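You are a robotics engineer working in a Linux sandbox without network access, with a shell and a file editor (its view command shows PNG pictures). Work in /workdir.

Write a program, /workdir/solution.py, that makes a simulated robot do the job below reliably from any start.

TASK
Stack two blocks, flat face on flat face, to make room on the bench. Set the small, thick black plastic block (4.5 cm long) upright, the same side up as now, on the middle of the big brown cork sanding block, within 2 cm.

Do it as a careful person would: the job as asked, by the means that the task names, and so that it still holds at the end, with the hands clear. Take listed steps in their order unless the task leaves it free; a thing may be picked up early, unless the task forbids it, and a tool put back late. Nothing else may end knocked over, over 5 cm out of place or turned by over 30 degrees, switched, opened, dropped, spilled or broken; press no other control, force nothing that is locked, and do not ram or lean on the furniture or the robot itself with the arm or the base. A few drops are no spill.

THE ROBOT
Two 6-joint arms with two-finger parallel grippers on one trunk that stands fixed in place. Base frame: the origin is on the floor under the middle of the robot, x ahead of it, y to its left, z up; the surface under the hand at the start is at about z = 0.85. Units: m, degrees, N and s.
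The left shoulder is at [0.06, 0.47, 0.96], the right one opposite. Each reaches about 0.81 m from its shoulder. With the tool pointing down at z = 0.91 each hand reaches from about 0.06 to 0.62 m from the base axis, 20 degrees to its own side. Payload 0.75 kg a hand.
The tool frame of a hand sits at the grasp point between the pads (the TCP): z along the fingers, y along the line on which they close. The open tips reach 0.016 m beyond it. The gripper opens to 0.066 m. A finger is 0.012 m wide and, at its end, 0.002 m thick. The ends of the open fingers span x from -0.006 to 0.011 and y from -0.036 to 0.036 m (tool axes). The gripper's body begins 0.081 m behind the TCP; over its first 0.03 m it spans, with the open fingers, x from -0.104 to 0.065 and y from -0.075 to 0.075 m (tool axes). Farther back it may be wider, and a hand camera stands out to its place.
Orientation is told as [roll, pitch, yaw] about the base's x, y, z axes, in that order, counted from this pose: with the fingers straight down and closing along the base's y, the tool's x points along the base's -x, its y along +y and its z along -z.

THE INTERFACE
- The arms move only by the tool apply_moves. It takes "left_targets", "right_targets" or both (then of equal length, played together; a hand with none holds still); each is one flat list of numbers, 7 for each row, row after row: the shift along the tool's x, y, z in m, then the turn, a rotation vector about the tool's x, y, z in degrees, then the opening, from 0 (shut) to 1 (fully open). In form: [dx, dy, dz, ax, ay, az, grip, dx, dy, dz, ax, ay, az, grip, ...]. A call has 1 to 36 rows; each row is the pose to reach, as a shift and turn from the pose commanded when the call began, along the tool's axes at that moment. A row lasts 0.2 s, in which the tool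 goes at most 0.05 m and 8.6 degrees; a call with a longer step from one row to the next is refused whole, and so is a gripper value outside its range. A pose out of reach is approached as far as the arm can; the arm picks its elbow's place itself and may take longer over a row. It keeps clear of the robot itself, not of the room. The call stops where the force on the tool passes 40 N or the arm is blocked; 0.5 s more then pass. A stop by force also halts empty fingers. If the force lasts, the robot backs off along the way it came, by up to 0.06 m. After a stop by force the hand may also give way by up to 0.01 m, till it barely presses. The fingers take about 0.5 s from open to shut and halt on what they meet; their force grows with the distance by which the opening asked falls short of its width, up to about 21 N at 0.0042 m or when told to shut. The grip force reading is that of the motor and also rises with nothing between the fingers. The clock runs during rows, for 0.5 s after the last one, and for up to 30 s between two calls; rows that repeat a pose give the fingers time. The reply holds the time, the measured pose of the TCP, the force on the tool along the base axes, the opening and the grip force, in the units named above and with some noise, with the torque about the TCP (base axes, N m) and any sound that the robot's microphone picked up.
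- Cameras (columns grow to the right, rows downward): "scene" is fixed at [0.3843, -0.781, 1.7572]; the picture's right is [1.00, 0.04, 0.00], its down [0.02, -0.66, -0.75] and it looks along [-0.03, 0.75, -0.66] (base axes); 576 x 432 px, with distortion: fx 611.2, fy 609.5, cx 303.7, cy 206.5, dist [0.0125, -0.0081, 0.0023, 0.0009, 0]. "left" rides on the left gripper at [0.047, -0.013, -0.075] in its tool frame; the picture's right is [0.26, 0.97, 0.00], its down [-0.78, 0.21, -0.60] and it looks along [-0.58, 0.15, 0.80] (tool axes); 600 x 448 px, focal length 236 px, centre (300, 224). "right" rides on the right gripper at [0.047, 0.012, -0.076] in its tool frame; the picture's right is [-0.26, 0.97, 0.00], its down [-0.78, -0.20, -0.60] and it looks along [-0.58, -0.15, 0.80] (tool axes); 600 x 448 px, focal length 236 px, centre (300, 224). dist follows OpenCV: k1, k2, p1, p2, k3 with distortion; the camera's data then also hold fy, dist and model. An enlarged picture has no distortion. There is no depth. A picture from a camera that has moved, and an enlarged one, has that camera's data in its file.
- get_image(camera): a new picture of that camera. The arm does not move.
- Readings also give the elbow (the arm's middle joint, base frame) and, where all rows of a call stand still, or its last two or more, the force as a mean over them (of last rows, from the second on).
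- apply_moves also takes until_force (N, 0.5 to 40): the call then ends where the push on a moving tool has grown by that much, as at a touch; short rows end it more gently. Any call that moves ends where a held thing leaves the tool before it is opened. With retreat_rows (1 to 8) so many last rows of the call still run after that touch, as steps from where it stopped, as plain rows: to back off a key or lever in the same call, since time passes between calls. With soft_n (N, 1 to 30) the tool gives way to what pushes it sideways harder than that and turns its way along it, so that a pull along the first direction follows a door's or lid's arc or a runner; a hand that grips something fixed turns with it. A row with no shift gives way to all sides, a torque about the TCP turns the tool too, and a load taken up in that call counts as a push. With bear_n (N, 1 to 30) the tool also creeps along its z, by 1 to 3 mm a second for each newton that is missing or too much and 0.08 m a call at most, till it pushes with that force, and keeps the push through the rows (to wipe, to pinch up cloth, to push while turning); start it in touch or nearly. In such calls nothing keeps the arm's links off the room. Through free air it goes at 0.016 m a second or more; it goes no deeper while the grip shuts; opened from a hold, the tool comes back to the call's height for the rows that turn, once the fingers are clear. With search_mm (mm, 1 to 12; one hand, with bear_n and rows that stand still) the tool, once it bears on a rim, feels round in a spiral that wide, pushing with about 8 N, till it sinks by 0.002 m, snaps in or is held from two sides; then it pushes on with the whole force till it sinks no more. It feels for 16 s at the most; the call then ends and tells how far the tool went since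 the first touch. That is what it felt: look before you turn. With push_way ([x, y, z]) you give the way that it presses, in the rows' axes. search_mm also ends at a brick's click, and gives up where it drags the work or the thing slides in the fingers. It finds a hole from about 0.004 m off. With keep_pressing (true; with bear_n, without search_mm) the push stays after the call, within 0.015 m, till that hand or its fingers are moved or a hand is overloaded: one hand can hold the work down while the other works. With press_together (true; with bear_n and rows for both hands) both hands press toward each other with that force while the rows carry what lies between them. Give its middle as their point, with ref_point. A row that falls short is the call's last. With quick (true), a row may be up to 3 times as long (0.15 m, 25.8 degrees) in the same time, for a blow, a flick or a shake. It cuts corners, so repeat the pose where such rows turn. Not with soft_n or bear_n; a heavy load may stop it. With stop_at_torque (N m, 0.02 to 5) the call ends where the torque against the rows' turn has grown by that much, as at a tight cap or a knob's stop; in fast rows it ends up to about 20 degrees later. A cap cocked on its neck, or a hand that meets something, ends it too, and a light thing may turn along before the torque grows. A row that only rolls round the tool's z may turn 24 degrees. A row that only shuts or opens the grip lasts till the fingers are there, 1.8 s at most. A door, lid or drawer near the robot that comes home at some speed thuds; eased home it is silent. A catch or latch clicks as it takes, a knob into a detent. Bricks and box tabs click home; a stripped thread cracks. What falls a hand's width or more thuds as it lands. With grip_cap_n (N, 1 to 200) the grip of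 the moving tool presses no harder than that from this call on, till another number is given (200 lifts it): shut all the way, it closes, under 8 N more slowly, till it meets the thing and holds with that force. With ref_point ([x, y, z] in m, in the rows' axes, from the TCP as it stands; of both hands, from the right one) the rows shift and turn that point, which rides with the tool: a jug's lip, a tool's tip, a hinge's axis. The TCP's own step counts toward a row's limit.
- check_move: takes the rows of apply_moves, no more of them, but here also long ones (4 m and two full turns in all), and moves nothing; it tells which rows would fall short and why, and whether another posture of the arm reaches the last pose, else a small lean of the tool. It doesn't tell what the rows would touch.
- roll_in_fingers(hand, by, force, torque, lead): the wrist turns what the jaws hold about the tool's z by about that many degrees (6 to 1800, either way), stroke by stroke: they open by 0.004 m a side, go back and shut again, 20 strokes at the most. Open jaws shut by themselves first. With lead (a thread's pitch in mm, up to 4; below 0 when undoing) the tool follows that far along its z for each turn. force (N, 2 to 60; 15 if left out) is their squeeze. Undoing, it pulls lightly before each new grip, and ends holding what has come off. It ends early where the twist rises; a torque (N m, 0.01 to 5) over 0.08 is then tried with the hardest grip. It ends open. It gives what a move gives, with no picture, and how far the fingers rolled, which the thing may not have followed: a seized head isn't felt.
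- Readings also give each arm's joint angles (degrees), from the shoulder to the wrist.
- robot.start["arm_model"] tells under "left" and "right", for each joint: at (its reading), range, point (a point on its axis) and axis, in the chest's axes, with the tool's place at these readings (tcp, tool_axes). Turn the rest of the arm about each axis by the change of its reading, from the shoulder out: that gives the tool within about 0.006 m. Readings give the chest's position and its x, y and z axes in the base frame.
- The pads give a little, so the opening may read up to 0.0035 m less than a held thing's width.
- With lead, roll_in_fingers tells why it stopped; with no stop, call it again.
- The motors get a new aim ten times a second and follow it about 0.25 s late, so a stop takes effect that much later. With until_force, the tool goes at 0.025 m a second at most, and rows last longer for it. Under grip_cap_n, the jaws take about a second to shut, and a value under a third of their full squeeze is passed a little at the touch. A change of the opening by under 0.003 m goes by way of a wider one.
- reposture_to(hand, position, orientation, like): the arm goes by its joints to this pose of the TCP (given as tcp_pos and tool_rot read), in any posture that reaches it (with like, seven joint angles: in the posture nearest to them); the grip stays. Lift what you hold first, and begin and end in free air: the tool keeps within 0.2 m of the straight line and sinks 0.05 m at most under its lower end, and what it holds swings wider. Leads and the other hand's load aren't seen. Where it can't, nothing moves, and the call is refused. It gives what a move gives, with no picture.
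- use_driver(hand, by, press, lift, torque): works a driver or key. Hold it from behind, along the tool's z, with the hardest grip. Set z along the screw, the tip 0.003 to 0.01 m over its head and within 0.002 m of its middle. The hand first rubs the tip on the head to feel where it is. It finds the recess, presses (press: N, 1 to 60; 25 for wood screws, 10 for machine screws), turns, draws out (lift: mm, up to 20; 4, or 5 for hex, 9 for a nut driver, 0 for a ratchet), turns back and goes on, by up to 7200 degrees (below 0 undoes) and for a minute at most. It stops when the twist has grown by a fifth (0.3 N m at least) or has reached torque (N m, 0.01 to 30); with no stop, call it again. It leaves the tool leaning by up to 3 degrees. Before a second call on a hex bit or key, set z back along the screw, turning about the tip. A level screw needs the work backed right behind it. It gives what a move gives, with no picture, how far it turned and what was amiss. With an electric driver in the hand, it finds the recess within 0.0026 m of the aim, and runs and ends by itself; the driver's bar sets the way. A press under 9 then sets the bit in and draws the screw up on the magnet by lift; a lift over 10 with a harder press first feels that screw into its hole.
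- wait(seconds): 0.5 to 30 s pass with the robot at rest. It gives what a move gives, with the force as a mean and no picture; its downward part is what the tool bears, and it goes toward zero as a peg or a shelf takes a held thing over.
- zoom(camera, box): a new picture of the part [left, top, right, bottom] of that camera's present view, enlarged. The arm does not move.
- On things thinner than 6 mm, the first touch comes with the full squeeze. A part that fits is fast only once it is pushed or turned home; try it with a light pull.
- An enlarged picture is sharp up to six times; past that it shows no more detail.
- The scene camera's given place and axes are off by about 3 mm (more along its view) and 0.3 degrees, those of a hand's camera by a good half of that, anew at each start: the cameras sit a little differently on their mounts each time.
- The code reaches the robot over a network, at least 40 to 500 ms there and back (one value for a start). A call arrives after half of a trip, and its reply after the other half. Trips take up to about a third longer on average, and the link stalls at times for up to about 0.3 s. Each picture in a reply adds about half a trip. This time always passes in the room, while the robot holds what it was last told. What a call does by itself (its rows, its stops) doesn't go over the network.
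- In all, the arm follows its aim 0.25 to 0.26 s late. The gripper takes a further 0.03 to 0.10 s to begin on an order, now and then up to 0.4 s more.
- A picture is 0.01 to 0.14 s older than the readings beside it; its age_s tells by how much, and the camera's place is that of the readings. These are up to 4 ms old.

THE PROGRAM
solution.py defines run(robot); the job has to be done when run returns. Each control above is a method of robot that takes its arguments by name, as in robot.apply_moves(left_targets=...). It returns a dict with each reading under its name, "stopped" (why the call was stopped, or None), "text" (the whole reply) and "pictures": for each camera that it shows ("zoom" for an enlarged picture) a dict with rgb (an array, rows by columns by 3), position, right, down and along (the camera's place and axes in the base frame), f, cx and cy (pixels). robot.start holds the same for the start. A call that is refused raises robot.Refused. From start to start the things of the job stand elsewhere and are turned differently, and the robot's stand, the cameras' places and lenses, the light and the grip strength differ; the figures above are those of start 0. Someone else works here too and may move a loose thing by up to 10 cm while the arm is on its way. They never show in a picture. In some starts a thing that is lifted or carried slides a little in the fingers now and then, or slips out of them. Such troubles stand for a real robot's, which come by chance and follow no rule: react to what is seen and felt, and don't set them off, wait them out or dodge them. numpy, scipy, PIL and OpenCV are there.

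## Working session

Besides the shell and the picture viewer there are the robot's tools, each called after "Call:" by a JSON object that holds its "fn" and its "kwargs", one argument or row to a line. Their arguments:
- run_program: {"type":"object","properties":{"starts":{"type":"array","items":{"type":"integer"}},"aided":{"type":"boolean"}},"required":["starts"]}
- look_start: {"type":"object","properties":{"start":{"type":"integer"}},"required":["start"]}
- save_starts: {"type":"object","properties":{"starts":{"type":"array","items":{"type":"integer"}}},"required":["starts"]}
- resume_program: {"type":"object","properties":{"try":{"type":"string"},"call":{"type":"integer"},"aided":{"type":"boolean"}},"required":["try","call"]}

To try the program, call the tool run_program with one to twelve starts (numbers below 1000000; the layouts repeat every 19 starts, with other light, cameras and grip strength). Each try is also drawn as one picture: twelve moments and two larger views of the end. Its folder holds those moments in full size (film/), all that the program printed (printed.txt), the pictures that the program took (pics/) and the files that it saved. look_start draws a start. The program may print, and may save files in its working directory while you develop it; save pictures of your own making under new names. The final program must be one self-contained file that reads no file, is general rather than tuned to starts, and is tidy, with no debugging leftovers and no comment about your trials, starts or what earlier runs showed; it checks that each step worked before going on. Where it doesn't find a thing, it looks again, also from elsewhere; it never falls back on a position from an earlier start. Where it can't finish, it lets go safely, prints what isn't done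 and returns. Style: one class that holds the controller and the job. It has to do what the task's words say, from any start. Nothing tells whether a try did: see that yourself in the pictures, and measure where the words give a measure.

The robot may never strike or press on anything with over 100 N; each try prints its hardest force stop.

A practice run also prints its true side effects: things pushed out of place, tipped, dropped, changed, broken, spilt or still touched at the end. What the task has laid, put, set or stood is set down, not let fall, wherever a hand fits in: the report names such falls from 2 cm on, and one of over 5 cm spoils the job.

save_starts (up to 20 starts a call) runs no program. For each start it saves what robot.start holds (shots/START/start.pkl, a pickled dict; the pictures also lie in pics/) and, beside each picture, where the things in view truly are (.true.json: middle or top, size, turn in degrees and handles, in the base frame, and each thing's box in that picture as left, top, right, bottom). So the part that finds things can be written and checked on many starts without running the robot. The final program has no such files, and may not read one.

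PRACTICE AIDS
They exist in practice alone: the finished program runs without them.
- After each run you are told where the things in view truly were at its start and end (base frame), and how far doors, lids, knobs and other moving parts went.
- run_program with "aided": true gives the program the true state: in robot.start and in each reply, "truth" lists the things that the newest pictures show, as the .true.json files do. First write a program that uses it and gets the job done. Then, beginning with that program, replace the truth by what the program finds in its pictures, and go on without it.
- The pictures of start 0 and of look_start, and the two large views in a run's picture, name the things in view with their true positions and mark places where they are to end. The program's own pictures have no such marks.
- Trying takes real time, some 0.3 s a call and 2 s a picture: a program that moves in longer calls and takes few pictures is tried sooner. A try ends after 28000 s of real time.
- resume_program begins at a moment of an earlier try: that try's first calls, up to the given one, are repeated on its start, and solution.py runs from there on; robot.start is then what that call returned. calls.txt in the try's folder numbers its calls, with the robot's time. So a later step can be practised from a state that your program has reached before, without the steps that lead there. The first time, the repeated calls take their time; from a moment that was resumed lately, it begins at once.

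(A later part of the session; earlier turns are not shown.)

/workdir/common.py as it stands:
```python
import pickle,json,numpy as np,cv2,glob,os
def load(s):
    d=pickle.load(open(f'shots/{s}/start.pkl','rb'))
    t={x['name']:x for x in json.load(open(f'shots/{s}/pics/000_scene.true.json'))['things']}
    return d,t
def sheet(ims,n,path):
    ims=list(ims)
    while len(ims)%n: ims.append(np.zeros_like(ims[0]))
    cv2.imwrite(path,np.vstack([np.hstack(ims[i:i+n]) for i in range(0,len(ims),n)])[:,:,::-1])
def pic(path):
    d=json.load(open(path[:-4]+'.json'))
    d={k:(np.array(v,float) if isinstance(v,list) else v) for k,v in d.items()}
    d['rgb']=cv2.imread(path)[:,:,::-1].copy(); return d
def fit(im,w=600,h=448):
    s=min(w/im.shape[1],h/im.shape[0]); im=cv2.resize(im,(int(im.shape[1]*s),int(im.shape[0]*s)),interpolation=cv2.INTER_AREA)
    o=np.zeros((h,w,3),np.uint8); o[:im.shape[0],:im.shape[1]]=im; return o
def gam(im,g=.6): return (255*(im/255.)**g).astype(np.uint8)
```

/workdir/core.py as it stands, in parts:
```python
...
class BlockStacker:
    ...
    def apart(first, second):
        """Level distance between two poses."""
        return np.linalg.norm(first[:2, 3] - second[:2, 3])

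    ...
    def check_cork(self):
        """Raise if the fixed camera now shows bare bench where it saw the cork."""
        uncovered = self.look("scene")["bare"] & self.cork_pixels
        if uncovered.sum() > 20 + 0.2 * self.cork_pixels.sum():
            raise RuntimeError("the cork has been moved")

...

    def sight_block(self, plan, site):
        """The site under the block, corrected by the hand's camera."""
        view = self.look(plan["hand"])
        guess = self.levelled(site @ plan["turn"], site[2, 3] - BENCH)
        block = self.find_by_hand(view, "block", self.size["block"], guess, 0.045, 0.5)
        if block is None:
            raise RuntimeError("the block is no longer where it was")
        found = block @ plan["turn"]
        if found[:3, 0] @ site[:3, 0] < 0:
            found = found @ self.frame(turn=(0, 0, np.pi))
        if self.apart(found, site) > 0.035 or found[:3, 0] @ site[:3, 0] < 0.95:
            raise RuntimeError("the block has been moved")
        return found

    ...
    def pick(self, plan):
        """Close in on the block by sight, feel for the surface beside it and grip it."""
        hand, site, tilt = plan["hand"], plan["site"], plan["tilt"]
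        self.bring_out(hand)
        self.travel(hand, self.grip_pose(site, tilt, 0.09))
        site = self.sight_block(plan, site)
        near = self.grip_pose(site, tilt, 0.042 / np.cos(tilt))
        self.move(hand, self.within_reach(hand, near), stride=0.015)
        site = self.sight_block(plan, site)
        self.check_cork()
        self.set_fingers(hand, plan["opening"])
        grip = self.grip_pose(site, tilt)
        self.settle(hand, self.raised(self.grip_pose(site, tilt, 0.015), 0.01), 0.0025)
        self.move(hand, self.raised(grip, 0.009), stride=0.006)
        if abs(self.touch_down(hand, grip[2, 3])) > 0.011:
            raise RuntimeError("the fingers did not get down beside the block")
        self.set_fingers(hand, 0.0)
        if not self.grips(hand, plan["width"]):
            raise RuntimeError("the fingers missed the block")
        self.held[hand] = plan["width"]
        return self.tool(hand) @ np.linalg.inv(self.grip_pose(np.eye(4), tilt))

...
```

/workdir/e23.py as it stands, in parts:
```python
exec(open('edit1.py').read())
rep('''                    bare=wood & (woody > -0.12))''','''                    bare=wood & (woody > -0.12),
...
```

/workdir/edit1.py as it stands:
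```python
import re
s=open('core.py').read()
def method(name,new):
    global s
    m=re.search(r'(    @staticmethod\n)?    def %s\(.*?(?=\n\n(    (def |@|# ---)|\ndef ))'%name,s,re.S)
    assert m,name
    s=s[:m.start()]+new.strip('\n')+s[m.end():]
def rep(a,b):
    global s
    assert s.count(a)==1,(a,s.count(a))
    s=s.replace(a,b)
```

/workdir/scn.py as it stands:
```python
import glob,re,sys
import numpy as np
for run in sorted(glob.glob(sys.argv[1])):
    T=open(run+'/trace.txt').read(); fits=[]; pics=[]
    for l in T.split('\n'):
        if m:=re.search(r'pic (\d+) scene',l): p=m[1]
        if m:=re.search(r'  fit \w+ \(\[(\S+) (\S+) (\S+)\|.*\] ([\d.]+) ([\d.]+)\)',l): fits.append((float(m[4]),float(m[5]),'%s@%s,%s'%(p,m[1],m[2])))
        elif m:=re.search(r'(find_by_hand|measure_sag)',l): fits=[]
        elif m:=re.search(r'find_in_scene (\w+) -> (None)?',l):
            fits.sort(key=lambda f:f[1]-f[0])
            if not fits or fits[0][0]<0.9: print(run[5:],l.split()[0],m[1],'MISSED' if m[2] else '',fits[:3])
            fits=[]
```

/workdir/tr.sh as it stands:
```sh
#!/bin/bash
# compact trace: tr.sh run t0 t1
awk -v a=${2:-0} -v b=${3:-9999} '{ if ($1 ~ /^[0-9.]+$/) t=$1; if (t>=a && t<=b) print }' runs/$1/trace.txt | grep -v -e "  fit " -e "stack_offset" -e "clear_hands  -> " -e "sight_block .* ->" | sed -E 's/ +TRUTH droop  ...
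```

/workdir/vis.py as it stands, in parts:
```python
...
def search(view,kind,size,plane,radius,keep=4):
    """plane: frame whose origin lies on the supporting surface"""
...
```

Call:
{"fn": "run_program", "kwargs": {
  "starts": [7604,5001,5003,5007,5008,5010,5012,5017],
  "aided": true
}}

```text
start 7604: the program ran to its end; ended at 164 s after 106 calls; force stops 0; side effects: none; picture: runs/013_start7604/film.png
truly, at the start (base frame, m): droop block middle [0.417, -0.086, 0.858], turned -90.0 degrees; sanding block middle [0.584, 0.174, 0.865], turned -155.0 degrees; pliers handle middle [0.389, 0.342, 0.858], turned to 0.0 degrees (shut 0.0, open 32.0); pliers middle [0.396, 0.373, 0.857], turned -153.0 degrees; right body post middle [0.436, 0.455, 0.909], turned to -0.0 degrees (shut -90.0, open 90.0); hex driver middle [0.589, 0.317, 0.859], turned 1.0 degrees; front wheel middle [0.378, 0.503, 0.896], turned -86.0 degrees; left body post middle [0.526, 0.459, 0.909], turned to -0.0 degrees (shut -90.0, open 90.0); nylon spacer middle [0.623, 0.264, 0.852], turned -86.0 degrees; pack C connector middle [0.656, -0.061, 0.879], turned to -0.0 degrees (shut 0.0, open 40.0); battery pack middle [0.656, -0.047, 0.869], turned -90.0 degrees
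truly, at the end (base frame, m): droop block middle [0.586, 0.174, 0.888], turned -89.0 degrees; sanding block middle [0.584, 0.174, 0.865], turned -155.0 degrees; front wheel middle [0.378, 0.503, 0.896], turned -86.0 degrees; pliers middle [0.396, 0.373, 0.857], turned -153.0 degrees; right body post middle [0.436, 0.455, 0.909], turned to -0.0 degrees (shut -90.0, open 90.0); pliers handle middle [0.389, 0.342, 0.858], turned to 0.0 degrees (shut 0.0, open 32.0); right front battery strap middle [0.399, 0.59, 0.895], turned -90.0 degrees; left body post middle [0.526, 0.459, 0.909], turned to -0.0 degrees (shut -90.0, open 90.0); pack A connector middle [0.393, 0.634, 0.907], turned to -0.0 degrees (shut 0.0, open 40.0); battery pack middle [0.388, 0.648, 0.9], turned -87.0 degrees; hex driver middle [0.589, 0.317, 0.859], turned 1.0 degrees; right rear battery strap middle [0.393, 0.683, 0.896], turned -90.0 degrees; model car middle [0.484, 0.619, 0.936], turned -90.0 degrees; car stand middle [0.472, 0.618, 0.863], turned -90.0 degrees; front wheel middle [0.581, 0.515, 0.896], turned 94.0 degrees; pinion gear middle [0.423, 0.718, 0.91], turned to -0.0 degrees (shut 0.0, open 360.0)
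truly, parts that move: pliers handle turns from 0 (shut) to 32 (open) degrees: 0 at the start, 0 to 0 on the way, 0 at the end; right body post turns from -90 (shut) to 90 (open) degrees: -0 at the start, -0 to -0 on the way, -0 at the end; left body post turns from -90 (shut) to 90 (open) degrees: -0 at the start, -0 to -0 on the way, -0 at the end; pack C connector turns from 0 (shut) to 40 (open) degrees: -0 at the start, -0 to -0 on the way, -0 at the end; pack A connector turns from 0 (shut) to 40 (open) degrees: -0 at the start, -0 to -0 on the way, -0 at the end; pack D connector turns from 0 (shut) to 40 (open) degrees: -0 at the start, -0 to -0 on the way, -0 at the end; pinion gear turns from 0 (shut) to 360 (open) degrees: -0 at the start, -0 to -0 on the way, -0 at the end
Setback: the block is no longer where it was.
Done: the block lies 2 mm from the cork's middle.

start 5001: the program ran to its end; ended at 111 s after 86 calls; force stops 0; side effects: none; picture: runs/013_start5001/film.png
truly, at the start (base frame, m): droop block middle [0.417, -0.086, 0.858], turned -90.0 degrees; sanding block middle [0.584, 0.174, 0.865], turned -155.0 degrees; pliers handle middle [0.389, 0.342, 0.858], turned to 0.0 degrees (shut 0.0, open 32.0); pliers middle [0.396, 0.373, 0.857], turned -153.0 degrees; hex driver middle [0.589, 0.317, 0.859], turned 1.0 degrees; body clip middle [0.431, 0.454, 0.914], turned -65.0 degrees; right body post middle [0.435, 0.455, 0.909], turned to -0.0 degrees (shut -90.0, open 90.0); right front axle middle [0.372, 0.503, 0.896], turned to -0.0 degrees (shut 0.0, open 360.0); front wheel middle [0.378, 0.503, 0.896], turned -86.0 degrees; left body post middle [0.526, 0.459, 0.909], turned to -0.0 degrees (shut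 -90.0, open 90.0); body clip middle [0.524, 0.463, 0.914], turned -144.0 degrees; pack C connector middle [0.656, -0.061, 0.879], turned to -0.0 degrees (shut 0.0, open 40.0); battery pack middle [0.656, -0.047, 0.869], turned -90.0 degrees; charging lead plug middle [0.665, -0.173, 0.853], turned 0.0 degrees; red battery lead middle [0.394, 0.579, 0.908]; black battery lead middle [0.4, 0.579, 0.909]
truly, at the end (base frame, m): droop block middle [0.583, 0.171, 0.888], turned -120.0 degrees; sanding block middle [0.584, 0.173, 0.865], turned -155.0 degrees; body clip middle [0.431, 0.454, 0.914], turned -65.0 degrees; front wheel middle [0.378, 0.503, 0.896], turned -86.0 degrees; pliers middle [0.396, 0.373, 0.857], turned -153.0 degrees; right body post middle [0.435, 0.455, 0.909], turned to -0.0 degrees (shut -90.0, open 90.0); pliers handle middle [0.389, 0.342, 0.858], turned to 0.0 degrees (shut 0.0, open 32.0); hex driver middle [0.589, 0.317, 0.859], turned 1.0 degrees; model car middle [0.484, 0.619, 0.936], turned -90.0 degrees; steering wheel middle [0.666, -0.494, 1.002], turned to 0.0 degrees (shut 0.0, open 35.0)
truly, parts that move: pliers handle turns from 0 (shut) to 32 (open) degrees: 0 at the start, 0 to 0 on the way, 0 at the end; right body post turns from -90 (shut) to 90 (open) degrees: -0 at the start, -0 to -0 on the way, -0 at the end; right front axle turns from 0 (shut) to 360 (open) degrees: -0 at the start, -0 to -0 on the way, -0 at the end; left body post turns from -90 (shut) to 90 (open) degrees: -0 at the start, -0 to -0 on the way, -0 at the end; pack C connector turns from 0 (shut) to 40 (open) degrees: -0 at the start, -0 to -0 on the way, -0 at the end; left steering knuckle turns from -14 (shut) to 14 (open) degrees: 0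 at the start, 0 to 0 on the way, 0 at the end; pack D connector turns from 0 (shut) to 40 (open) degrees: -0 at the start, -0 to -0 on the way, -0 at the end; steering wheel turns from 0 (shut) to 35 (open) degrees: 0 at the start, 0 to 0 on the way, 0 at the end
Setback: the block is no longer where it was.
Done: the block lies 3 mm from the cork's middle.

start 5003: the program ran to its end; ended at 95 s after 76 calls; force stops 0; side effects: none; picture: runs/013_start5003/film.png
truly, at the start (base frame, m): droop block middle [0.292, -0.063, 0.858], turned -90.0 degrees; sanding block middle [0.423, 0.131, 0.865], turned -8.0 degrees; pack C connector middle [0.556, -0.061, 0.879], turned to -0.0 degrees (shut 0.0, open 40.0); battery pack middle [0.556, -0.047, 0.869], turned -90.0 degrees; charging lead plug middle [0.565, -0.173, 0.853], turned 0.0 degrees; pliers handle middle [0.289, 0.342, 0.858], turned to 0.0 degrees (shut 0.0, open 32.0); pliers middle [0.296, 0.373, 0.857], turned -153.0 degrees; hex driver middle [0.489, 0.317, 0.859], turned 1.0 degrees; pack D connector middle [0.656, -0.061, 0.879], turned to -0.0 degrees (shut 0.0, open 40.0); battery pack middle [0.656, -0.047, 0.869], turned -90.0 degrees; black charging lead middle [0.626, -0.258, 0.854]; red charging lead middle [0.623, -0.265, 0.853]; nylon spacer middle [0.523, 0.264, 0.852], turned -86.0 degrees; body clip middle [0.331, 0.454, 0.914], turned -65.0 degrees; right body post middle [0.335, 0.455, 0.909], turned to -0.0 degrees (shut -90.0, open 90.0); left body post middle [0.426, 0.459, 0.909], turned to -0.0 degrees (shut -90.0, open 90.0)
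truly, at the end (base frame, m): droop block middle [0.423, 0.128, 0.888], turned -89.0 degrees; sanding block middle [0.423, 0.131, 0.865], turned -8.0 degrees; right body post middle [0.335, 0.455, 0.909], turned to -0.0 degrees (shut -90.0, open 90.0); front wheel middle [0.278, 0.503, 0.896], turned -86.0 degrees; pliers middle [0.296, 0.373, 0.857], turned -153.0 degrees; pliers handle middle [0.289, 0.342, 0.858], turned to 0.0 degrees (shut 0.0, open 32.0); left body post middle [0.426, 0.459, 0.909], turned to -0.0 degrees (shut -90.0, open 90.0); red battery lead middle [0.294, 0.579, 0.908]; right front battery strap middle [0.299, 0.59, 0.895], turned -90.0 degrees; steering wheel middle [0.566, -0.494, 1.002], turned to 0.0 degrees (shut 0.0, open 35.0); hex driver middle [0.489, 0.317, 0.859], turned 1.0 degrees; pack A connector middle [0.293, 0.634, 0.907], turned to -0.0 degrees (shut 0.0, open 40.0); battery pack middle [0.288, 0.648, 0.9], turned -86.0 degrees; left steering knuckle middle [0.475, 0.515, 0.896], turned to 0.0 degrees (shut -14.0, open 14.0); front wheel middle [0.481, 0.516, 0.896], turned 94.0 degrees; steering trim knob middle [0.607, -0.482, 1.043], turned to -0.0 degrees (shut -90.0, open 90.0)
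truly, parts that move: pack C connector turns from 0 (shut) to 40 (open) degrees: -0 at the start, -0 to -0 on the way, -0 at the end; pliers handle turns from 0 (shut) to 32 (open) degrees: 0 at the start, 0 to 0 on the way, 0 at the end; pack D connector turns from 0 (shut) to 40 (open) degrees: -0 at the start, -0 to -0 on the way, -0 at the end; right body post turns from -90 (shut) to 90 (open) degrees: -0 at the start, -0 to -0 on the way, -0 at the end; left body post turns from -90 (shut) to 90 (open) degrees: -0 at the start, -0 to -0 on the way, -0 at the end; pack A connector turns from 0 (shut) to 40 (open) degrees: -0 at the start, -0 to -0 on the way, -0 at the end; left steering knuckle turns from -14 (shut) to 14 (open) degrees: 0 at the start, 0 to 0 on the way, 0 at the end; charger mode switch slides from 0 (shut) to 14 (open) mm: 0 at the start, 0 to 0 on the way, 0 at the end
Done: the block lies 3 mm from the cork's middle.

start 5007: the program ran to its end; ended at 148 s after 91 calls; force stops 0; side effects: none; picture: runs/013_start5007/film.png
truly, at the start (base frame, m): droop block middle [0.459, -0.125, 0.858], turned -90.0 degrees; sanding block middle [0.52, 0.068, 0.865], turned -49.0 degrees; pliers handle middle [0.389, 0.342, 0.858], turned to 0.0 degrees (shut 0.0, open 32.0); charging lead plug middle [0.665, -0.173, 0.853], turned 0.0 degrees; pliers middle [0.396, 0.373, 0.857], turned -153.0 degrees; pack C connector middle [0.656, -0.061, 0.879], turned to -0.0 degrees (shut 0.0, open 40.0); battery pack middle [0.656, -0.047, 0.869], turned -90.0 degrees; red charging lead middle [0.723, -0.265, 0.853]; black charging lead middle [0.726, -0.258, 0.854]; hex driver middle [0.589, 0.317, 0.859], turned 1.0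 degrees; steering wheel middle [0.666, -0.494, 1.002], turned to 0.0 degrees (shut 0.0, open 35.0); throttle trigger middle [0.71, -0.441, 0.951], turned to -0.0 degrees (shut 0.0, open 24.0); radio transmitter middle [0.71, -0.468, 0.966], turned -90.0 degrees; front wheel middle [0.378, 0.503, 0.896], turned -86.0 degrees
truly, at the end (base frame, m): droop block middle [0.519, 0.068, 0.888], turned -98.0 degrees; sanding block middle [0.52, 0.068, 0.865], turned -49.0 degrees; hex driver middle [0.589, 0.317, 0.859], turned 1.0 degrees; steering wheel middle [0.666, -0.494, 1.002], turned to 0.0 degrees (shut 0.0, open 35.0)
truly, parts that move: pliers handle turns from 0 (shut) to 32 (open) degrees: 0 at the start, 0 to 0 on the way, 0 at the end; pack C connector turns from 0 (shut) to 40 (open) degrees: -0 at the start, -0 to -0 on the way, -0 at the end; steering wheel turns from 0 (shut) to 35 (open) degrees: 0 at the start, 0 to 0 on the way, 0 at the end; throttle trigger turns from 0 (shut) to 24 (open) degrees: -0 at the start, -0 to -0 on the way, -0 at the end; left body post turns from -90 (shut) to 90 (open) degrees: -0 at the start, -0 to -0 on the way, -0 at the end; pack A connector turns from 0 (shut) to 40 (open) degrees: -0 at the start, -0 to -0 on the way, -0 at the end; left steering knuckle turns from -14 (shut) to 14 (open) degrees: 0 at the start, 0 to 0 on the way, 0 at the end; pack D connector turns from 0 (shut) to 40 (open) degrees: -0 at the start, -0 to -0 on the way, -0 at the end
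Done: the block lies 1 mm from the cork's middle.

start 5008: the program ran to its end; ended at 114 s after 88 calls; force stops 0; side effects: none; picture: runs/013_start5008/film.png
truly, at the start (base frame, m): droop block middle [0.544, -0.116, 0.858], turned -90.0 degrees; sanding block middle [0.425, 0.109, 0.865], turned 88.0 degrees; pliers handle middle [0.339, 0.342, 0.858], turned to 0.0 degrees (shut 0.0, open 32.0); pliers middle [0.346, 0.373, 0.857], turned -153.0 degrees; hex driver middle [0.539, 0.317, 0.859], turned 1.0 degrees; pack C connector middle [0.606, -0.061, 0.879], turned to -0.0 degrees (shut 0.0, open 40.0); charging lead plug middle [0.615, -0.173, 0.853], turned 0.0 degrees; battery pack middle [0.606, -0.047, 0.869], turned -90.0 degrees; body clip middle [0.381, 0.454, 0.914], turned -65.0 degrees; right body post middle [0.385, 0.455, 0.909], turned to -0.0 degrees (shut -90.0, open 90.0); front wheel middle [0.328, 0.503, 0.896], turned -86.0 degrees; red charging lead middle [0.673, -0.265, 0.853]; black charging lead middle [0.676, -0.258, 0.854]; hook and loop roll middle [0.668, 0.304, 0.856], turned -86.0 degrees; pack D connector middle [0.706, -0.061, 0.879], turned to -0.0 degrees (shut 0.0, open 40.0); transmitter power switch middle [0.657, -0.433, 1.042], slid to 0.0 (shut 0.0, open 0.008)
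truly, at the end (base frame, m): droop block middle [0.423, 0.107, 0.888], turned -130.0 degrees; sanding block middle [0.425, 0.109, 0.865], turned 88.0 degrees; steering wheel middle [0.616, -0.494, 1.002], turned to 0.0 degrees (shut 0.0, open 35.0); transmitter power switch middle [0.657, -0.433, 1.042], slid to 0.0 (shut 0.0, open 0.008); nylon spacer middle [0.573, 0.264, 0.852], turned -86.0 degrees; steering trim knob middle [0.657, -0.482, 1.043], turned to -0.0 degrees (shut -90.0, open 90.0); throttle trigger middle [0.66, -0.441, 0.951], turned to -0.0 degrees (shut 0.0, open 24.0)
truly, parts that move: pliers handle turns from 0 (shut) to 32 (open) degrees: 0 at the start, 0 to 0 on the way, 0 at the end; pack C connector turns from 0 (shut) to 40 (open) degrees: -0 at the start, -0 to -0 on the way, -0 at the end; right body post turns from -90 (shut) to 90 (open) degrees: -0 at the start, -0 to -0 on the way, -0 at the end; pack D connector turns from 0 (shut) to 40 (open) degrees: -0 at the start, -0 to -0 on the way, -0 at the end; transmitter power switch slides from 0 (shut) to 8 (open) mm: 0 at the start, 0 to 0 on the way, 0 at the end; left steering knuckle turns from -14 (shut) to 14 (open) degrees: 0 at the start, 0 to 0 on the way, 0 at the end; steering wheel turns from 0 (shut) to 35 (open) degrees: 0 at the start, 0 to 0 on the way, 0 at the end; throttle trigger turns from 0 (shut) to 24 (open) degrees: -0 at the start, -0 to -0 on the way, -0 at the end
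Done: the block lies 4 mm from the cork's middle.

start 5010: the program ran to its end; ended at 104 s after 69 calls; force stops 0; side effects: none; picture: runs/013_start5010/film.png
truly, at the start (base frame, m): droop block middle [0.496, -0.108, 0.858], turned -90.0 degrees; sanding block middle [0.392, 0.094, 0.865], turned -93.0 degrees; truer switch middle [0.594, -0.696, 0.89], slid to 0.0 (shut 0.0, open 0.012); truing lever middle [0.626, -0.747, 1.005], turned to -0.0 degrees (shut 0.0, open 28.0); yellow-ringed spare front wheel middle [0.56, -0.6, 0.867], turned -90.0 degrees; pliers handle middle [0.289, 0.342, 0.858], turned to 0.0 degrees (shut 0.0, open 32.0); truer arbor middle [0.633, -0.77, 0.92], turned to -0.0 degrees (shut 0.0, open 360.0); pliers middle [0.296, 0.373, 0.857], turned -153.0 degrees; hex driver middle [0.489, 0.317, 0.859], turned 1.0 degrees; tyre truer middle [0.65, -0.77, 0.91], turned -90.0 degrees; body clip middle [0.331, 0.454, 0.914], turned -65.0 degrees; right body post middle [0.335, 0.455, 0.909], turned to -0.0 degrees (shut -90.0, open 90.0); radio transmitter middle [0.61, -0.468, 0.966], turned -90.0 degrees; transmitter power switch middle [0.607, -0.433, 1.042], slid to 0.0 (shut 0.0, open 0.008); pack C connector middle [0.556, -0.061, 0.879], turned to -0.0 degrees (shut 0.0, open 40.0); front wheel middle [0.278, 0.503, 0.896], turned -86.0 degrees
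truly, at the end (base frame, m): droop block middle [0.387, 0.09, 0.888], turned -31.0 degrees; sanding block middle [0.392, 0.094, 0.865], turned -93.0 degrees; body clip middle [0.331, 0.454, 0.914], turned -65.0 degrees; right body post middle [0.335, 0.455, 0.909], turned to -0.0 degrees (shut -90.0, open 90.0); front wheel middle [0.278, 0.503, 0.896], turned -86.0 degrees; pliers middle [0.296, 0.373, 0.857], turned -153.0 degrees; pliers handle middle [0.289, 0.342, 0.858], turned to 0.0 degrees (shut 0.0, open 32.0); red battery lead middle [0.294, 0.579, 0.908]; right front battery strap middle [0.299, 0.59, 0.895], turned -90.0 degrees; right battery plug middle [0.294, 0.61, 0.907], turned 4.0 degrees; pack A connector middle [0.293, 0.634, 0.907], turned to -0.0 degrees (shut 0.0, open 40.0); hex driver middle [0.489, 0.317, 0.859], turned 1.0 degrees; battery pack middle [0.288, 0.648, 0.9], turned -86.0 degrees; front wheel middle [0.481, 0.516, 0.896], turned 94.0 degrees; model car middle [0.384, 0.619, 0.936], turned -90.0 degrees; car stand middle [0.372, 0.618, 0.863], turned -90.0 degrees
truly, parts that move: truer switch slides from 0 (shut) to 12 (open) mm: 0 at the start, 0 to 0 on the way, 0 at the end; truing lever turns from 0 (shut) to 28 (open) degrees: -0 at the start, -0 to -0 on the way, -0 at the end; pliers handle turns from 0 (shut) to 32 (open) degrees: 0 at the start, 0 to 0 on the way, 0 at the end; truer arbor turns from 0 (shut) to 360 (open) degrees: -0 at the start, -0 to -0 on the way, -0 at the end; right body post turns from -90 (shut) to 90 (open) degrees: -0 at the start, -0 to -0 on the way, -0 at the end; transmitter power switch slides from 0 (shut) to 8 (open) mm: 0 at the start, 0 to 0 on the way, 0 at the end; pack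 C connector turns from 0 (shut) to 40 (open) degrees: -0 at the start, -0 to -0 on the way, -0 at the end; pack A connector turns from 0 (shut) to 40 (open) degrees: -0 at the start, -0 to -0 on the way, -0 at the end
Setback: the block has been moved.
Done: the block lies 6 mm from the cork's middle.

start 5012: the program ran to its end; ended at 82 s after 54 calls; force stops 0; side effects: none; picture: runs/013_start5012/film.png
truly, at the start (base frame, m): droop block middle [0.382, 0.021, 0.858], turned -90.0 degrees; sanding block middle [0.501, 0.15, 0.865], turned 83.0 degrees; pliers handle middle [0.339, 0.342, 0.858], turned to 0.0 degrees (shut 0.0, open 32.0); pliers middle [0.346, 0.373, 0.857], turned -153.0 degrees; pack C connector middle [0.606, -0.061, 0.879], turned to -0.0 degrees (shut 0.0, open 40.0); battery pack middle [0.606, -0.047, 0.869], turned -90.0 degrees; hex driver middle [0.539, 0.317, 0.859], turned 1.0 degrees; body clip middle [0.381, 0.454, 0.914], turned -65.0 degrees; right body post middle [0.385, 0.455, 0.909], turned to -0.0 degrees (shut -90.0, open 90.0); charging lead plug middle [0.615, -0.173, 0.853], turned 0.0 degrees; front wheel middle [0.328, 0.503, 0.896], turned -86.0 degrees; pack D connector middle [0.706, -0.061, 0.879], turned to -0.0 degrees (shut 0.0, open 40.0); battery pack middle [0.706, -0.047, 0.869], turned -90.0 degrees; black charging lead middle [0.676, -0.258, 0.854]; red charging lead middle [0.673, -0.265, 0.853]; black battery lead middle [0.35, 0.579, 0.909]
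truly, at the end (base frame, m): droop block middle [0.503, 0.15, 0.888], turned -91.0 degrees; sanding block middle [0.501, 0.146, 0.865], turned 84.0 degrees; model car middle [0.434, 0.619, 0.936], turned -90.0 degrees; pliers middle [0.346, 0.373, 0.857], turned -153.0 degrees; pliers handle middle [0.339, 0.342, 0.858], turned to 0.0 degrees (shut 0.0, open 32.0); hex driver middle [0.539, 0.317, 0.859], turned 1.0 degrees; steering wheel middle [0.616, -0.494, 1.002], turned to 0.0 degrees (shut 0.0, open 35.0); transmitter power switch middle [0.657, -0.433, 1.042], slid to 0.0 (shut 0.0, open 0.008); steering trim knob middle [0.657, -0.482, 1.043], turned to -0.0 degrees (shut -90.0, open 90.0); work mat middle [0.588, 0.655, 0.851], turned -90.0 degrees; throttle trigger middle [0.66, -0.441, 0.951], turned to -0.0 degrees (shut 0.0, open 24.0); radio transmitter middle [0.66, -0.468, 0.966], turned -90.0 degrees
truly, parts that move: pliers handle turns from 0 (shut) to 32 (open) degrees: 0 at the start, 0 to 0 on the way, 0 at the end; pack C connector turns from 0 (shut) to 40 (open) degrees: -0 at the start, -0 to -0 on the way, -0 at the end; right body post turns from -90 (shut) to 90 (open) degrees: -0 at the start, -0 to -0 on the way, -0 at the end; pack D connector turns from 0 (shut) to 40 (open) degrees: -0 at the start, -0 to -0 on the way, -0 at the end; steering wheel turns from 0 (shut) to 35 (open) degrees: 0 at the start, 0 to 0 on the way, 0 at the end; transmitter power switch slides from 0 (shut) to 8 (open) mm: 0 at the start, 0 to 0 on the way, 0 at the end; steering trim knob turns from -90 (shut) to 90 (open) degrees: -0 at the start, -0 to -0 on the way, -0 at the end; charger mode switch slides from 0 (shut) to 14 (open) mm: 0 at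 the start, 0 to 0 on the way, 0 at the end
Done: the block lies 4 mm from the cork's middle.

start 5017: the program ran to its end; ended at 65 s after 55 calls; force stops 0; side effects: none; picture: runs/013_start5017/film.png
truly, at the start (base frame, m): droop block middle [0.439, -0.037, 0.858], turned -90.0 degrees; sanding block middle [0.454, 0.053, 0.865], turned 58.0 degrees; pliers handle middle [0.289, 0.292, 0.858], turned to 0.0 degrees (shut 0.0, open 32.0); hex driver middle [0.489, 0.267, 0.859], turned 1.0 degrees; pliers middle [0.296, 0.323, 0.857], turned -153.0 degrees; nylon spacer middle [0.523, 0.214, 0.852], turned -86.0 degrees; pack C connector middle [0.556, -0.111, 0.879], turned to -0.0 degrees (shut 0.0, open 40.0); battery pack middle [0.556, -0.097, 0.869], turned -90.0 degrees; body clip middle [0.331, 0.404, 0.914], turned -65.0 degrees; right body post middle [0.335, 0.405, 0.909], turned to -0.0 degrees (shut -90.0, open 90.0); charging lead plug middle [0.565, -0.223, 0.853], turned 0.0 degrees; hook and loop roll middle [0.618, 0.254, 0.856], turned -86.0 degrees; right steering knuckle middle [0.284, 0.453, 0.896], turned to 0.0 degrees (shut -14.0, open 14.0); front wheel middle [0.278, 0.453, 0.896], turned -86.0 degrees; pack D connector middle [0.656, -0.111, 0.879], turned to -0.0 degrees (shut 0.0, open 40.0); battery pack middle [0.656, -0.097, 0.869], turned -90.0 degrees
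truly, at the end (base frame, m): droop block middle [0.457, 0.056, 0.888], turned -90.0 degrees; sanding block middle [0.454, 0.053, 0.865], turned 58.0 degrees; body clip middle [0.331, 0.404, 0.914], turned -65.0 degrees; right body post middle [0.335, 0.405, 0.909], turned to -0.0 degrees (shut -90.0, open 90.0); front wheel middle [0.278, 0.453, 0.896], turned -86.0 degrees; right steering knuckle middle [0.284, 0.453, 0.896], turned to 0.0 degrees (shut -14.0, open 14.0); pliers middle [0.296, 0.323, 0.857], turned -153.0 degrees; pliers handle middle [0.289, 0.292, 0.858], turned to 0.0 degrees (shut 0.0, open 32.0); model car middle [0.384, 0.569, 0.936], turned -90.0 degrees; car stand middle [0.372, 0.568, 0.863], turned -90.0 degrees; hex driver middle [0.489, 0.267, 0.859], turned 1.0 degrees; steering wheel middle [0.566, -0.544, 1.002], turned to 0.0 degrees (shut 0.0, open 35.0); transmitter power switch middle [0.607, -0.483, 1.042], slid to 0.0 (shut 0.0, open 0.008); steering trim knob middle [0.607, -0.532, 1.043], turned to -0.0 degrees (shut -90.0, open 90.0); throttle trigger middle [0.61, -0.491, 0.951], turned to -0.0 degrees (shut 0.0, open 24.0); nylon spacer middle [0.523, 0.214, 0.852], turned -86.0 degrees
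truly, parts that move: pliers handle turns from 0 (shut) to 32 (open) degrees: 0 at the start, 0 to 0 on the way, 0 at the end; pack C connector turns from 0 (shut) to 40 (open) degrees: -0 at the start, -0 to -0 on the way, -0 at the end; right body post turns from -90 (shut) to 90 (open) degrees: -0 at the start, -0 to -0 on the way, -0 at the end; right steering knuckle turns from -14 (shut) to 14 (open) degrees: 0 at the start, 0 to 0 on the way, 0 at the end; pack D connector turns from 0 (shut) to 40 (open) degrees: -0 at the start, -0 to -0 on the way, -0 at the end; throttle trigger turns from 0 (shut) to 24 (open) degrees: -0 at the start, -0 to -0 on the way, -0 at the end; steering wheel turns from 0 (shut) to 35 (open) degrees: 0 at the start, 0 to 0 on the way, 0 at the end; charger mode switch slides from 0 (shut) to 14 (open) mm: 0 at the start, 0 to 0 on the way, 0 at the end
Done: the block lies 4 mm from the cork's middle.
```

```bash
cd /workdir && cp core.py solution.py; n=$(ls runs | tail -1 | cut -c1-3); python summ.py "runs/${n}_*"; python scn.py "runs/${n}_*"
```

```text
013_start5001 Sc:16/42 Sb:100/0 
   PLAN@9 r c1.9 w24/58 t20>20 F hb:100/0 hbX:0/100 !!the block is no longer where it was ([0.394, -0.009, 0.858], -92.0, 0) u0% Sc:22/42 Sb:100/0 
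   PLAN@33 l c0.5 w24/44 t15>15 T hb:100/1 hb:100/0 u0% td+4 sag+1 u0% hc:71/6 td-2 z888 t0 u0% Sc:23/40 Sb:35/102
013_start5003 Sc:99/0 SbX:47/111 hc:100/0 hbX:100/0 hbX:100/0 hc:68/0 hbX:68/0 hbX:68/0 hc:78/1 hbX:78/1 hb:78/1 hb:100/0 
   PLAN@36 l c4.0 w24/38 t25>25 T hb:100/1 hb:100/1 u0% td+3 sag+1 u0% hc:63/8 td+2 z888 t0 u0% Sc:38/42 Sb:90/0
013_start5007 Sc:98/1 Sb:96/3 
   PLAN@10 r c1.8 w24/58 t20>20 F hb:100/0 hb:100/0 u0% td+3 td+0 z858 t0 u0% Sc:98/1 Sb:93/6 
   PLAN@73 l c0.4 w24/58 t20>20 T hb:100/0 hb:100/0 u0% td+4 sag+5 u0% hc:64/7 td-5 z888 t0 u0% Sc:95/4 Sb:100/0
013_start5008 Sc:100/0 Sb:100/0 
   PLAN@8 r c1.6 w24/58 t15>15 F hb:100/0 hb:100/0 u0% td+2 td+5 z858 t0 u0% Sc:100/0 Sb:100/0 
   PLAN@55 l c0.3 w24/58 t15>15 T hb:100/1 hb:100/0 u0% td+4 sag+0 u0% hc:59/5 td-1 z888 t0 u0% Sc:100/0 Sb:97/2
013_start5010 Sc:99/0 Sb:96/4 
   PLAN@12 r c1.0 w24/58 t25>25 T hb:82/1 hb:75/9 !!the block has been moved ([0.508, -0.181, 0.858], -91.0, 0) u0% Sc:99/0 Sb:90/9 
   PLAN@38 r c1.0 w24/58 t25>25 T hb:100/1 hb:100/0 u0% td+4 sag+0 u0% hc:61/8 td-2 z888 t0 u0% Sc:99/0 Sb:94/0
013_start5012 Sc:100/0 Sb:94/5 
   PLAN@10 l c0.2 w24/58 t5>5 T hb:100/0 hb:100/0 u0% td+3 sag+2 u0% hc:57/10 td-2 z888 t0 u2% Sc:98/1 Sb:100/0
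013_start5017 Sc:99/0 Sb:100/0 
   PLAN@8 l c1.9 w45/66 t25>25 T hb:80/7 hb:81/4 u0% td+2 sag+0 u0% hc:73/12 td+2 z888 t0 u0% Sc:91/2 Sb:100/0
013_start7604 Sc:100/0 Sb:96/3 
   PLAN@11 r c1.8 w24/58 t20>20 F hb:98/3 hbX:0/100 !!the block is no longer where it was ([0.478, -0.036, 0.858], -89.0, 0) u0% Sc:100/0 Sb:100/0 
   PLAN@35 r c2.0 w24/58 t20>20 F hb:100/1 hb:100/0 u0% td+0 td+0 z858 t0 u0% Sc:100/0 Sb:100/0 
   PLAN@93 l c0.4 w24/58 t20>20 T hb:100/1 hb:100/1 u0% td+2 sag+0 u0% hc:62/11 td+0 z888 t0 u0% Sc:95/4 Sb:94/5
013_start5001 9.2 cork  [(0.843, 0.0, '1@588.7,175.8'), (0.843, 0.0, '1@588.7,175.8'), (0.843, 0.0, '1@588.7,175.8')]
013_start5001 33.7 cork  [(0.843, 0.0, '9@588.7,175.8'), (0.843, 0.0, '9@588.7,175.8'), (0.843, 0.0, '9@588.7,175.8')]
013_start5001 106.5 cork  [(0.836, 0.019, '21@588.4,174.4'), (0.836, 0.019, '21@588.4,174.4'), (0.836, 0.019, '21@588.4,174.4')]
013_start5001 106.5 block  [(0.851, 0.025, '25@586.8,172.5'), (0.851, 0.025, '25@586.8,172.5'), (0.851, 0.025, '25@586.8,172.5')]
013_start5003 10.3 block MISSED [(0.382, 0.95, '4@617.9,292.7'), (0.36, 0.972, '4@617.9,292.7'), (0.36, 0.972, '4@617.9,292.7')]
013_start5003 92.5 cork  [(0.844, 0.135, '17@421.5,125.5'), (0.844, 0.135, '17@421.5,125.5'), (0.844, 0.135, '17@421.5,125.5')]
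```

```bash
cd /workdir && python show.py 3 450 013_start5003:0 013_start5010:3,4; ./tr.sh 013_start5003 0 11 | grep steer; python -c "
from common import *
print(load(5003)[0]['pictures']['scene']['position'])"
```

```text
3 steer l at [260 271 1082|-0 -0 -0] err [0 1 2] F [8, -10, 7] gap 66.2/0
5 steer l at [249 381 1092|-0 -0 -0] err [-1 0 2. ] F [9, -5, 5] gap 66.2/0
7 steer r at [259 -271 1082|0 0 0] err [-0 -1 2] F [8, 12, 6] gap 66.0/0
10 steer r at [262 -525 1092|-0 -0 0] err [-0 -1 1] F [-7, 3, -7] gap 66.0/0
[-0.0939 -0.481   1.3678]
```

View /workdir/view/a.png

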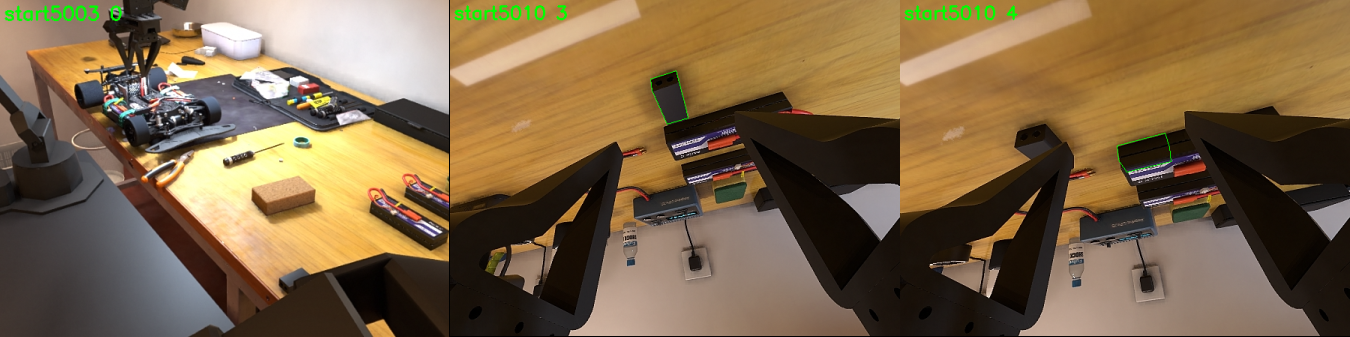

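```bash
cd /workdir && python - <<'EOF'
import glob,re,numpy as np
A=[];Bv=[]
for run in sorted(glob.glob('runs/0*')):
    if run[5:8]<'006': continue
    try: T=open(run+'/trace.txt').read()
    except: continue
    seq=[]
    for l in T.split('\n'):
        if m:=re.search(r'plan  -> .*site=\[([^\]]*)\]',l): seq=[np.array(m[1].replace('|',' ').split(),float)]
        if m:=re.search(r'sight_block  -> \[([^\]]*)\]',l):
            seq.append(np.array(m[1].replace('|',' ').split(),float)); d=seq[-1]-seq[-2]
            (A if len(seq)==2 else Bv).append((round(float(np.hypot(*d[:2])),1),round(float(d[2]),1),round(float(d[5]),1),run[5:]))
print(len(A),sorted(A)[-6:]); print(len(Bv),sorted(Bv)[-6:])
EOF
```

```text
61 [(16.7, -3.0, 4.0, '007_start16'), (16.7, -2.8, 4.3, '008_start16'), (16.8, -4.7, 2.0, '007_start21'), (18.4, -1.9, 0.0, '009_start12'), (19.1, -4.7, -2.9, '013_start5008'), (19.3, -1.5, -2.3, '011_start5009')]
54 [(4.6, 1.8, 0.4, '007_start19'), (4.7, 0.2, 0.1, '009_start12'), (4.7, 1.1, 1.1, '008_start17'), (4.8, -1.6, 0.5, '008_start6'), (5.6, 1.7, 0.2, '007_start21'), (6.5, -0.1, 0.6, '011_start5016')]
```

```bash
cd /workdir && cat > e24.py <<'EOF'
exec(open('edit1.py').read())
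rep('''    def sight_block(self, plan, site):
        """The site under the block, corrected by the hand's camera."""''','''    def sight_block(self, plan, site, tolerance):
        """The site under the block, corrected by the hand's camera within a tolerance."""''')
rep("if self.apart(found, site) > 0.035 or","if self.apart(found, site) > tolerance or")
rep('''        site = self.sight_block(plan, site)
        near =''','''        site = self.sight_block(plan, site, 0.035)
        near =''')
rep('''        site = self.sight_block(plan, site)
        self.check_cork()''','''        site = self.sight_block(plan, site, 0.015)
        self.check_cork()''')
open('core.py','w').write(s)
EOF
python e24.py && cp core.py solution.py && cp core.py core_v5.py && python -c "import solution" && md5sum solution.py && awk 'length>100' solution.py
```

```text
a2757a2a14f871470afd7b037caa76be  solution.py
```

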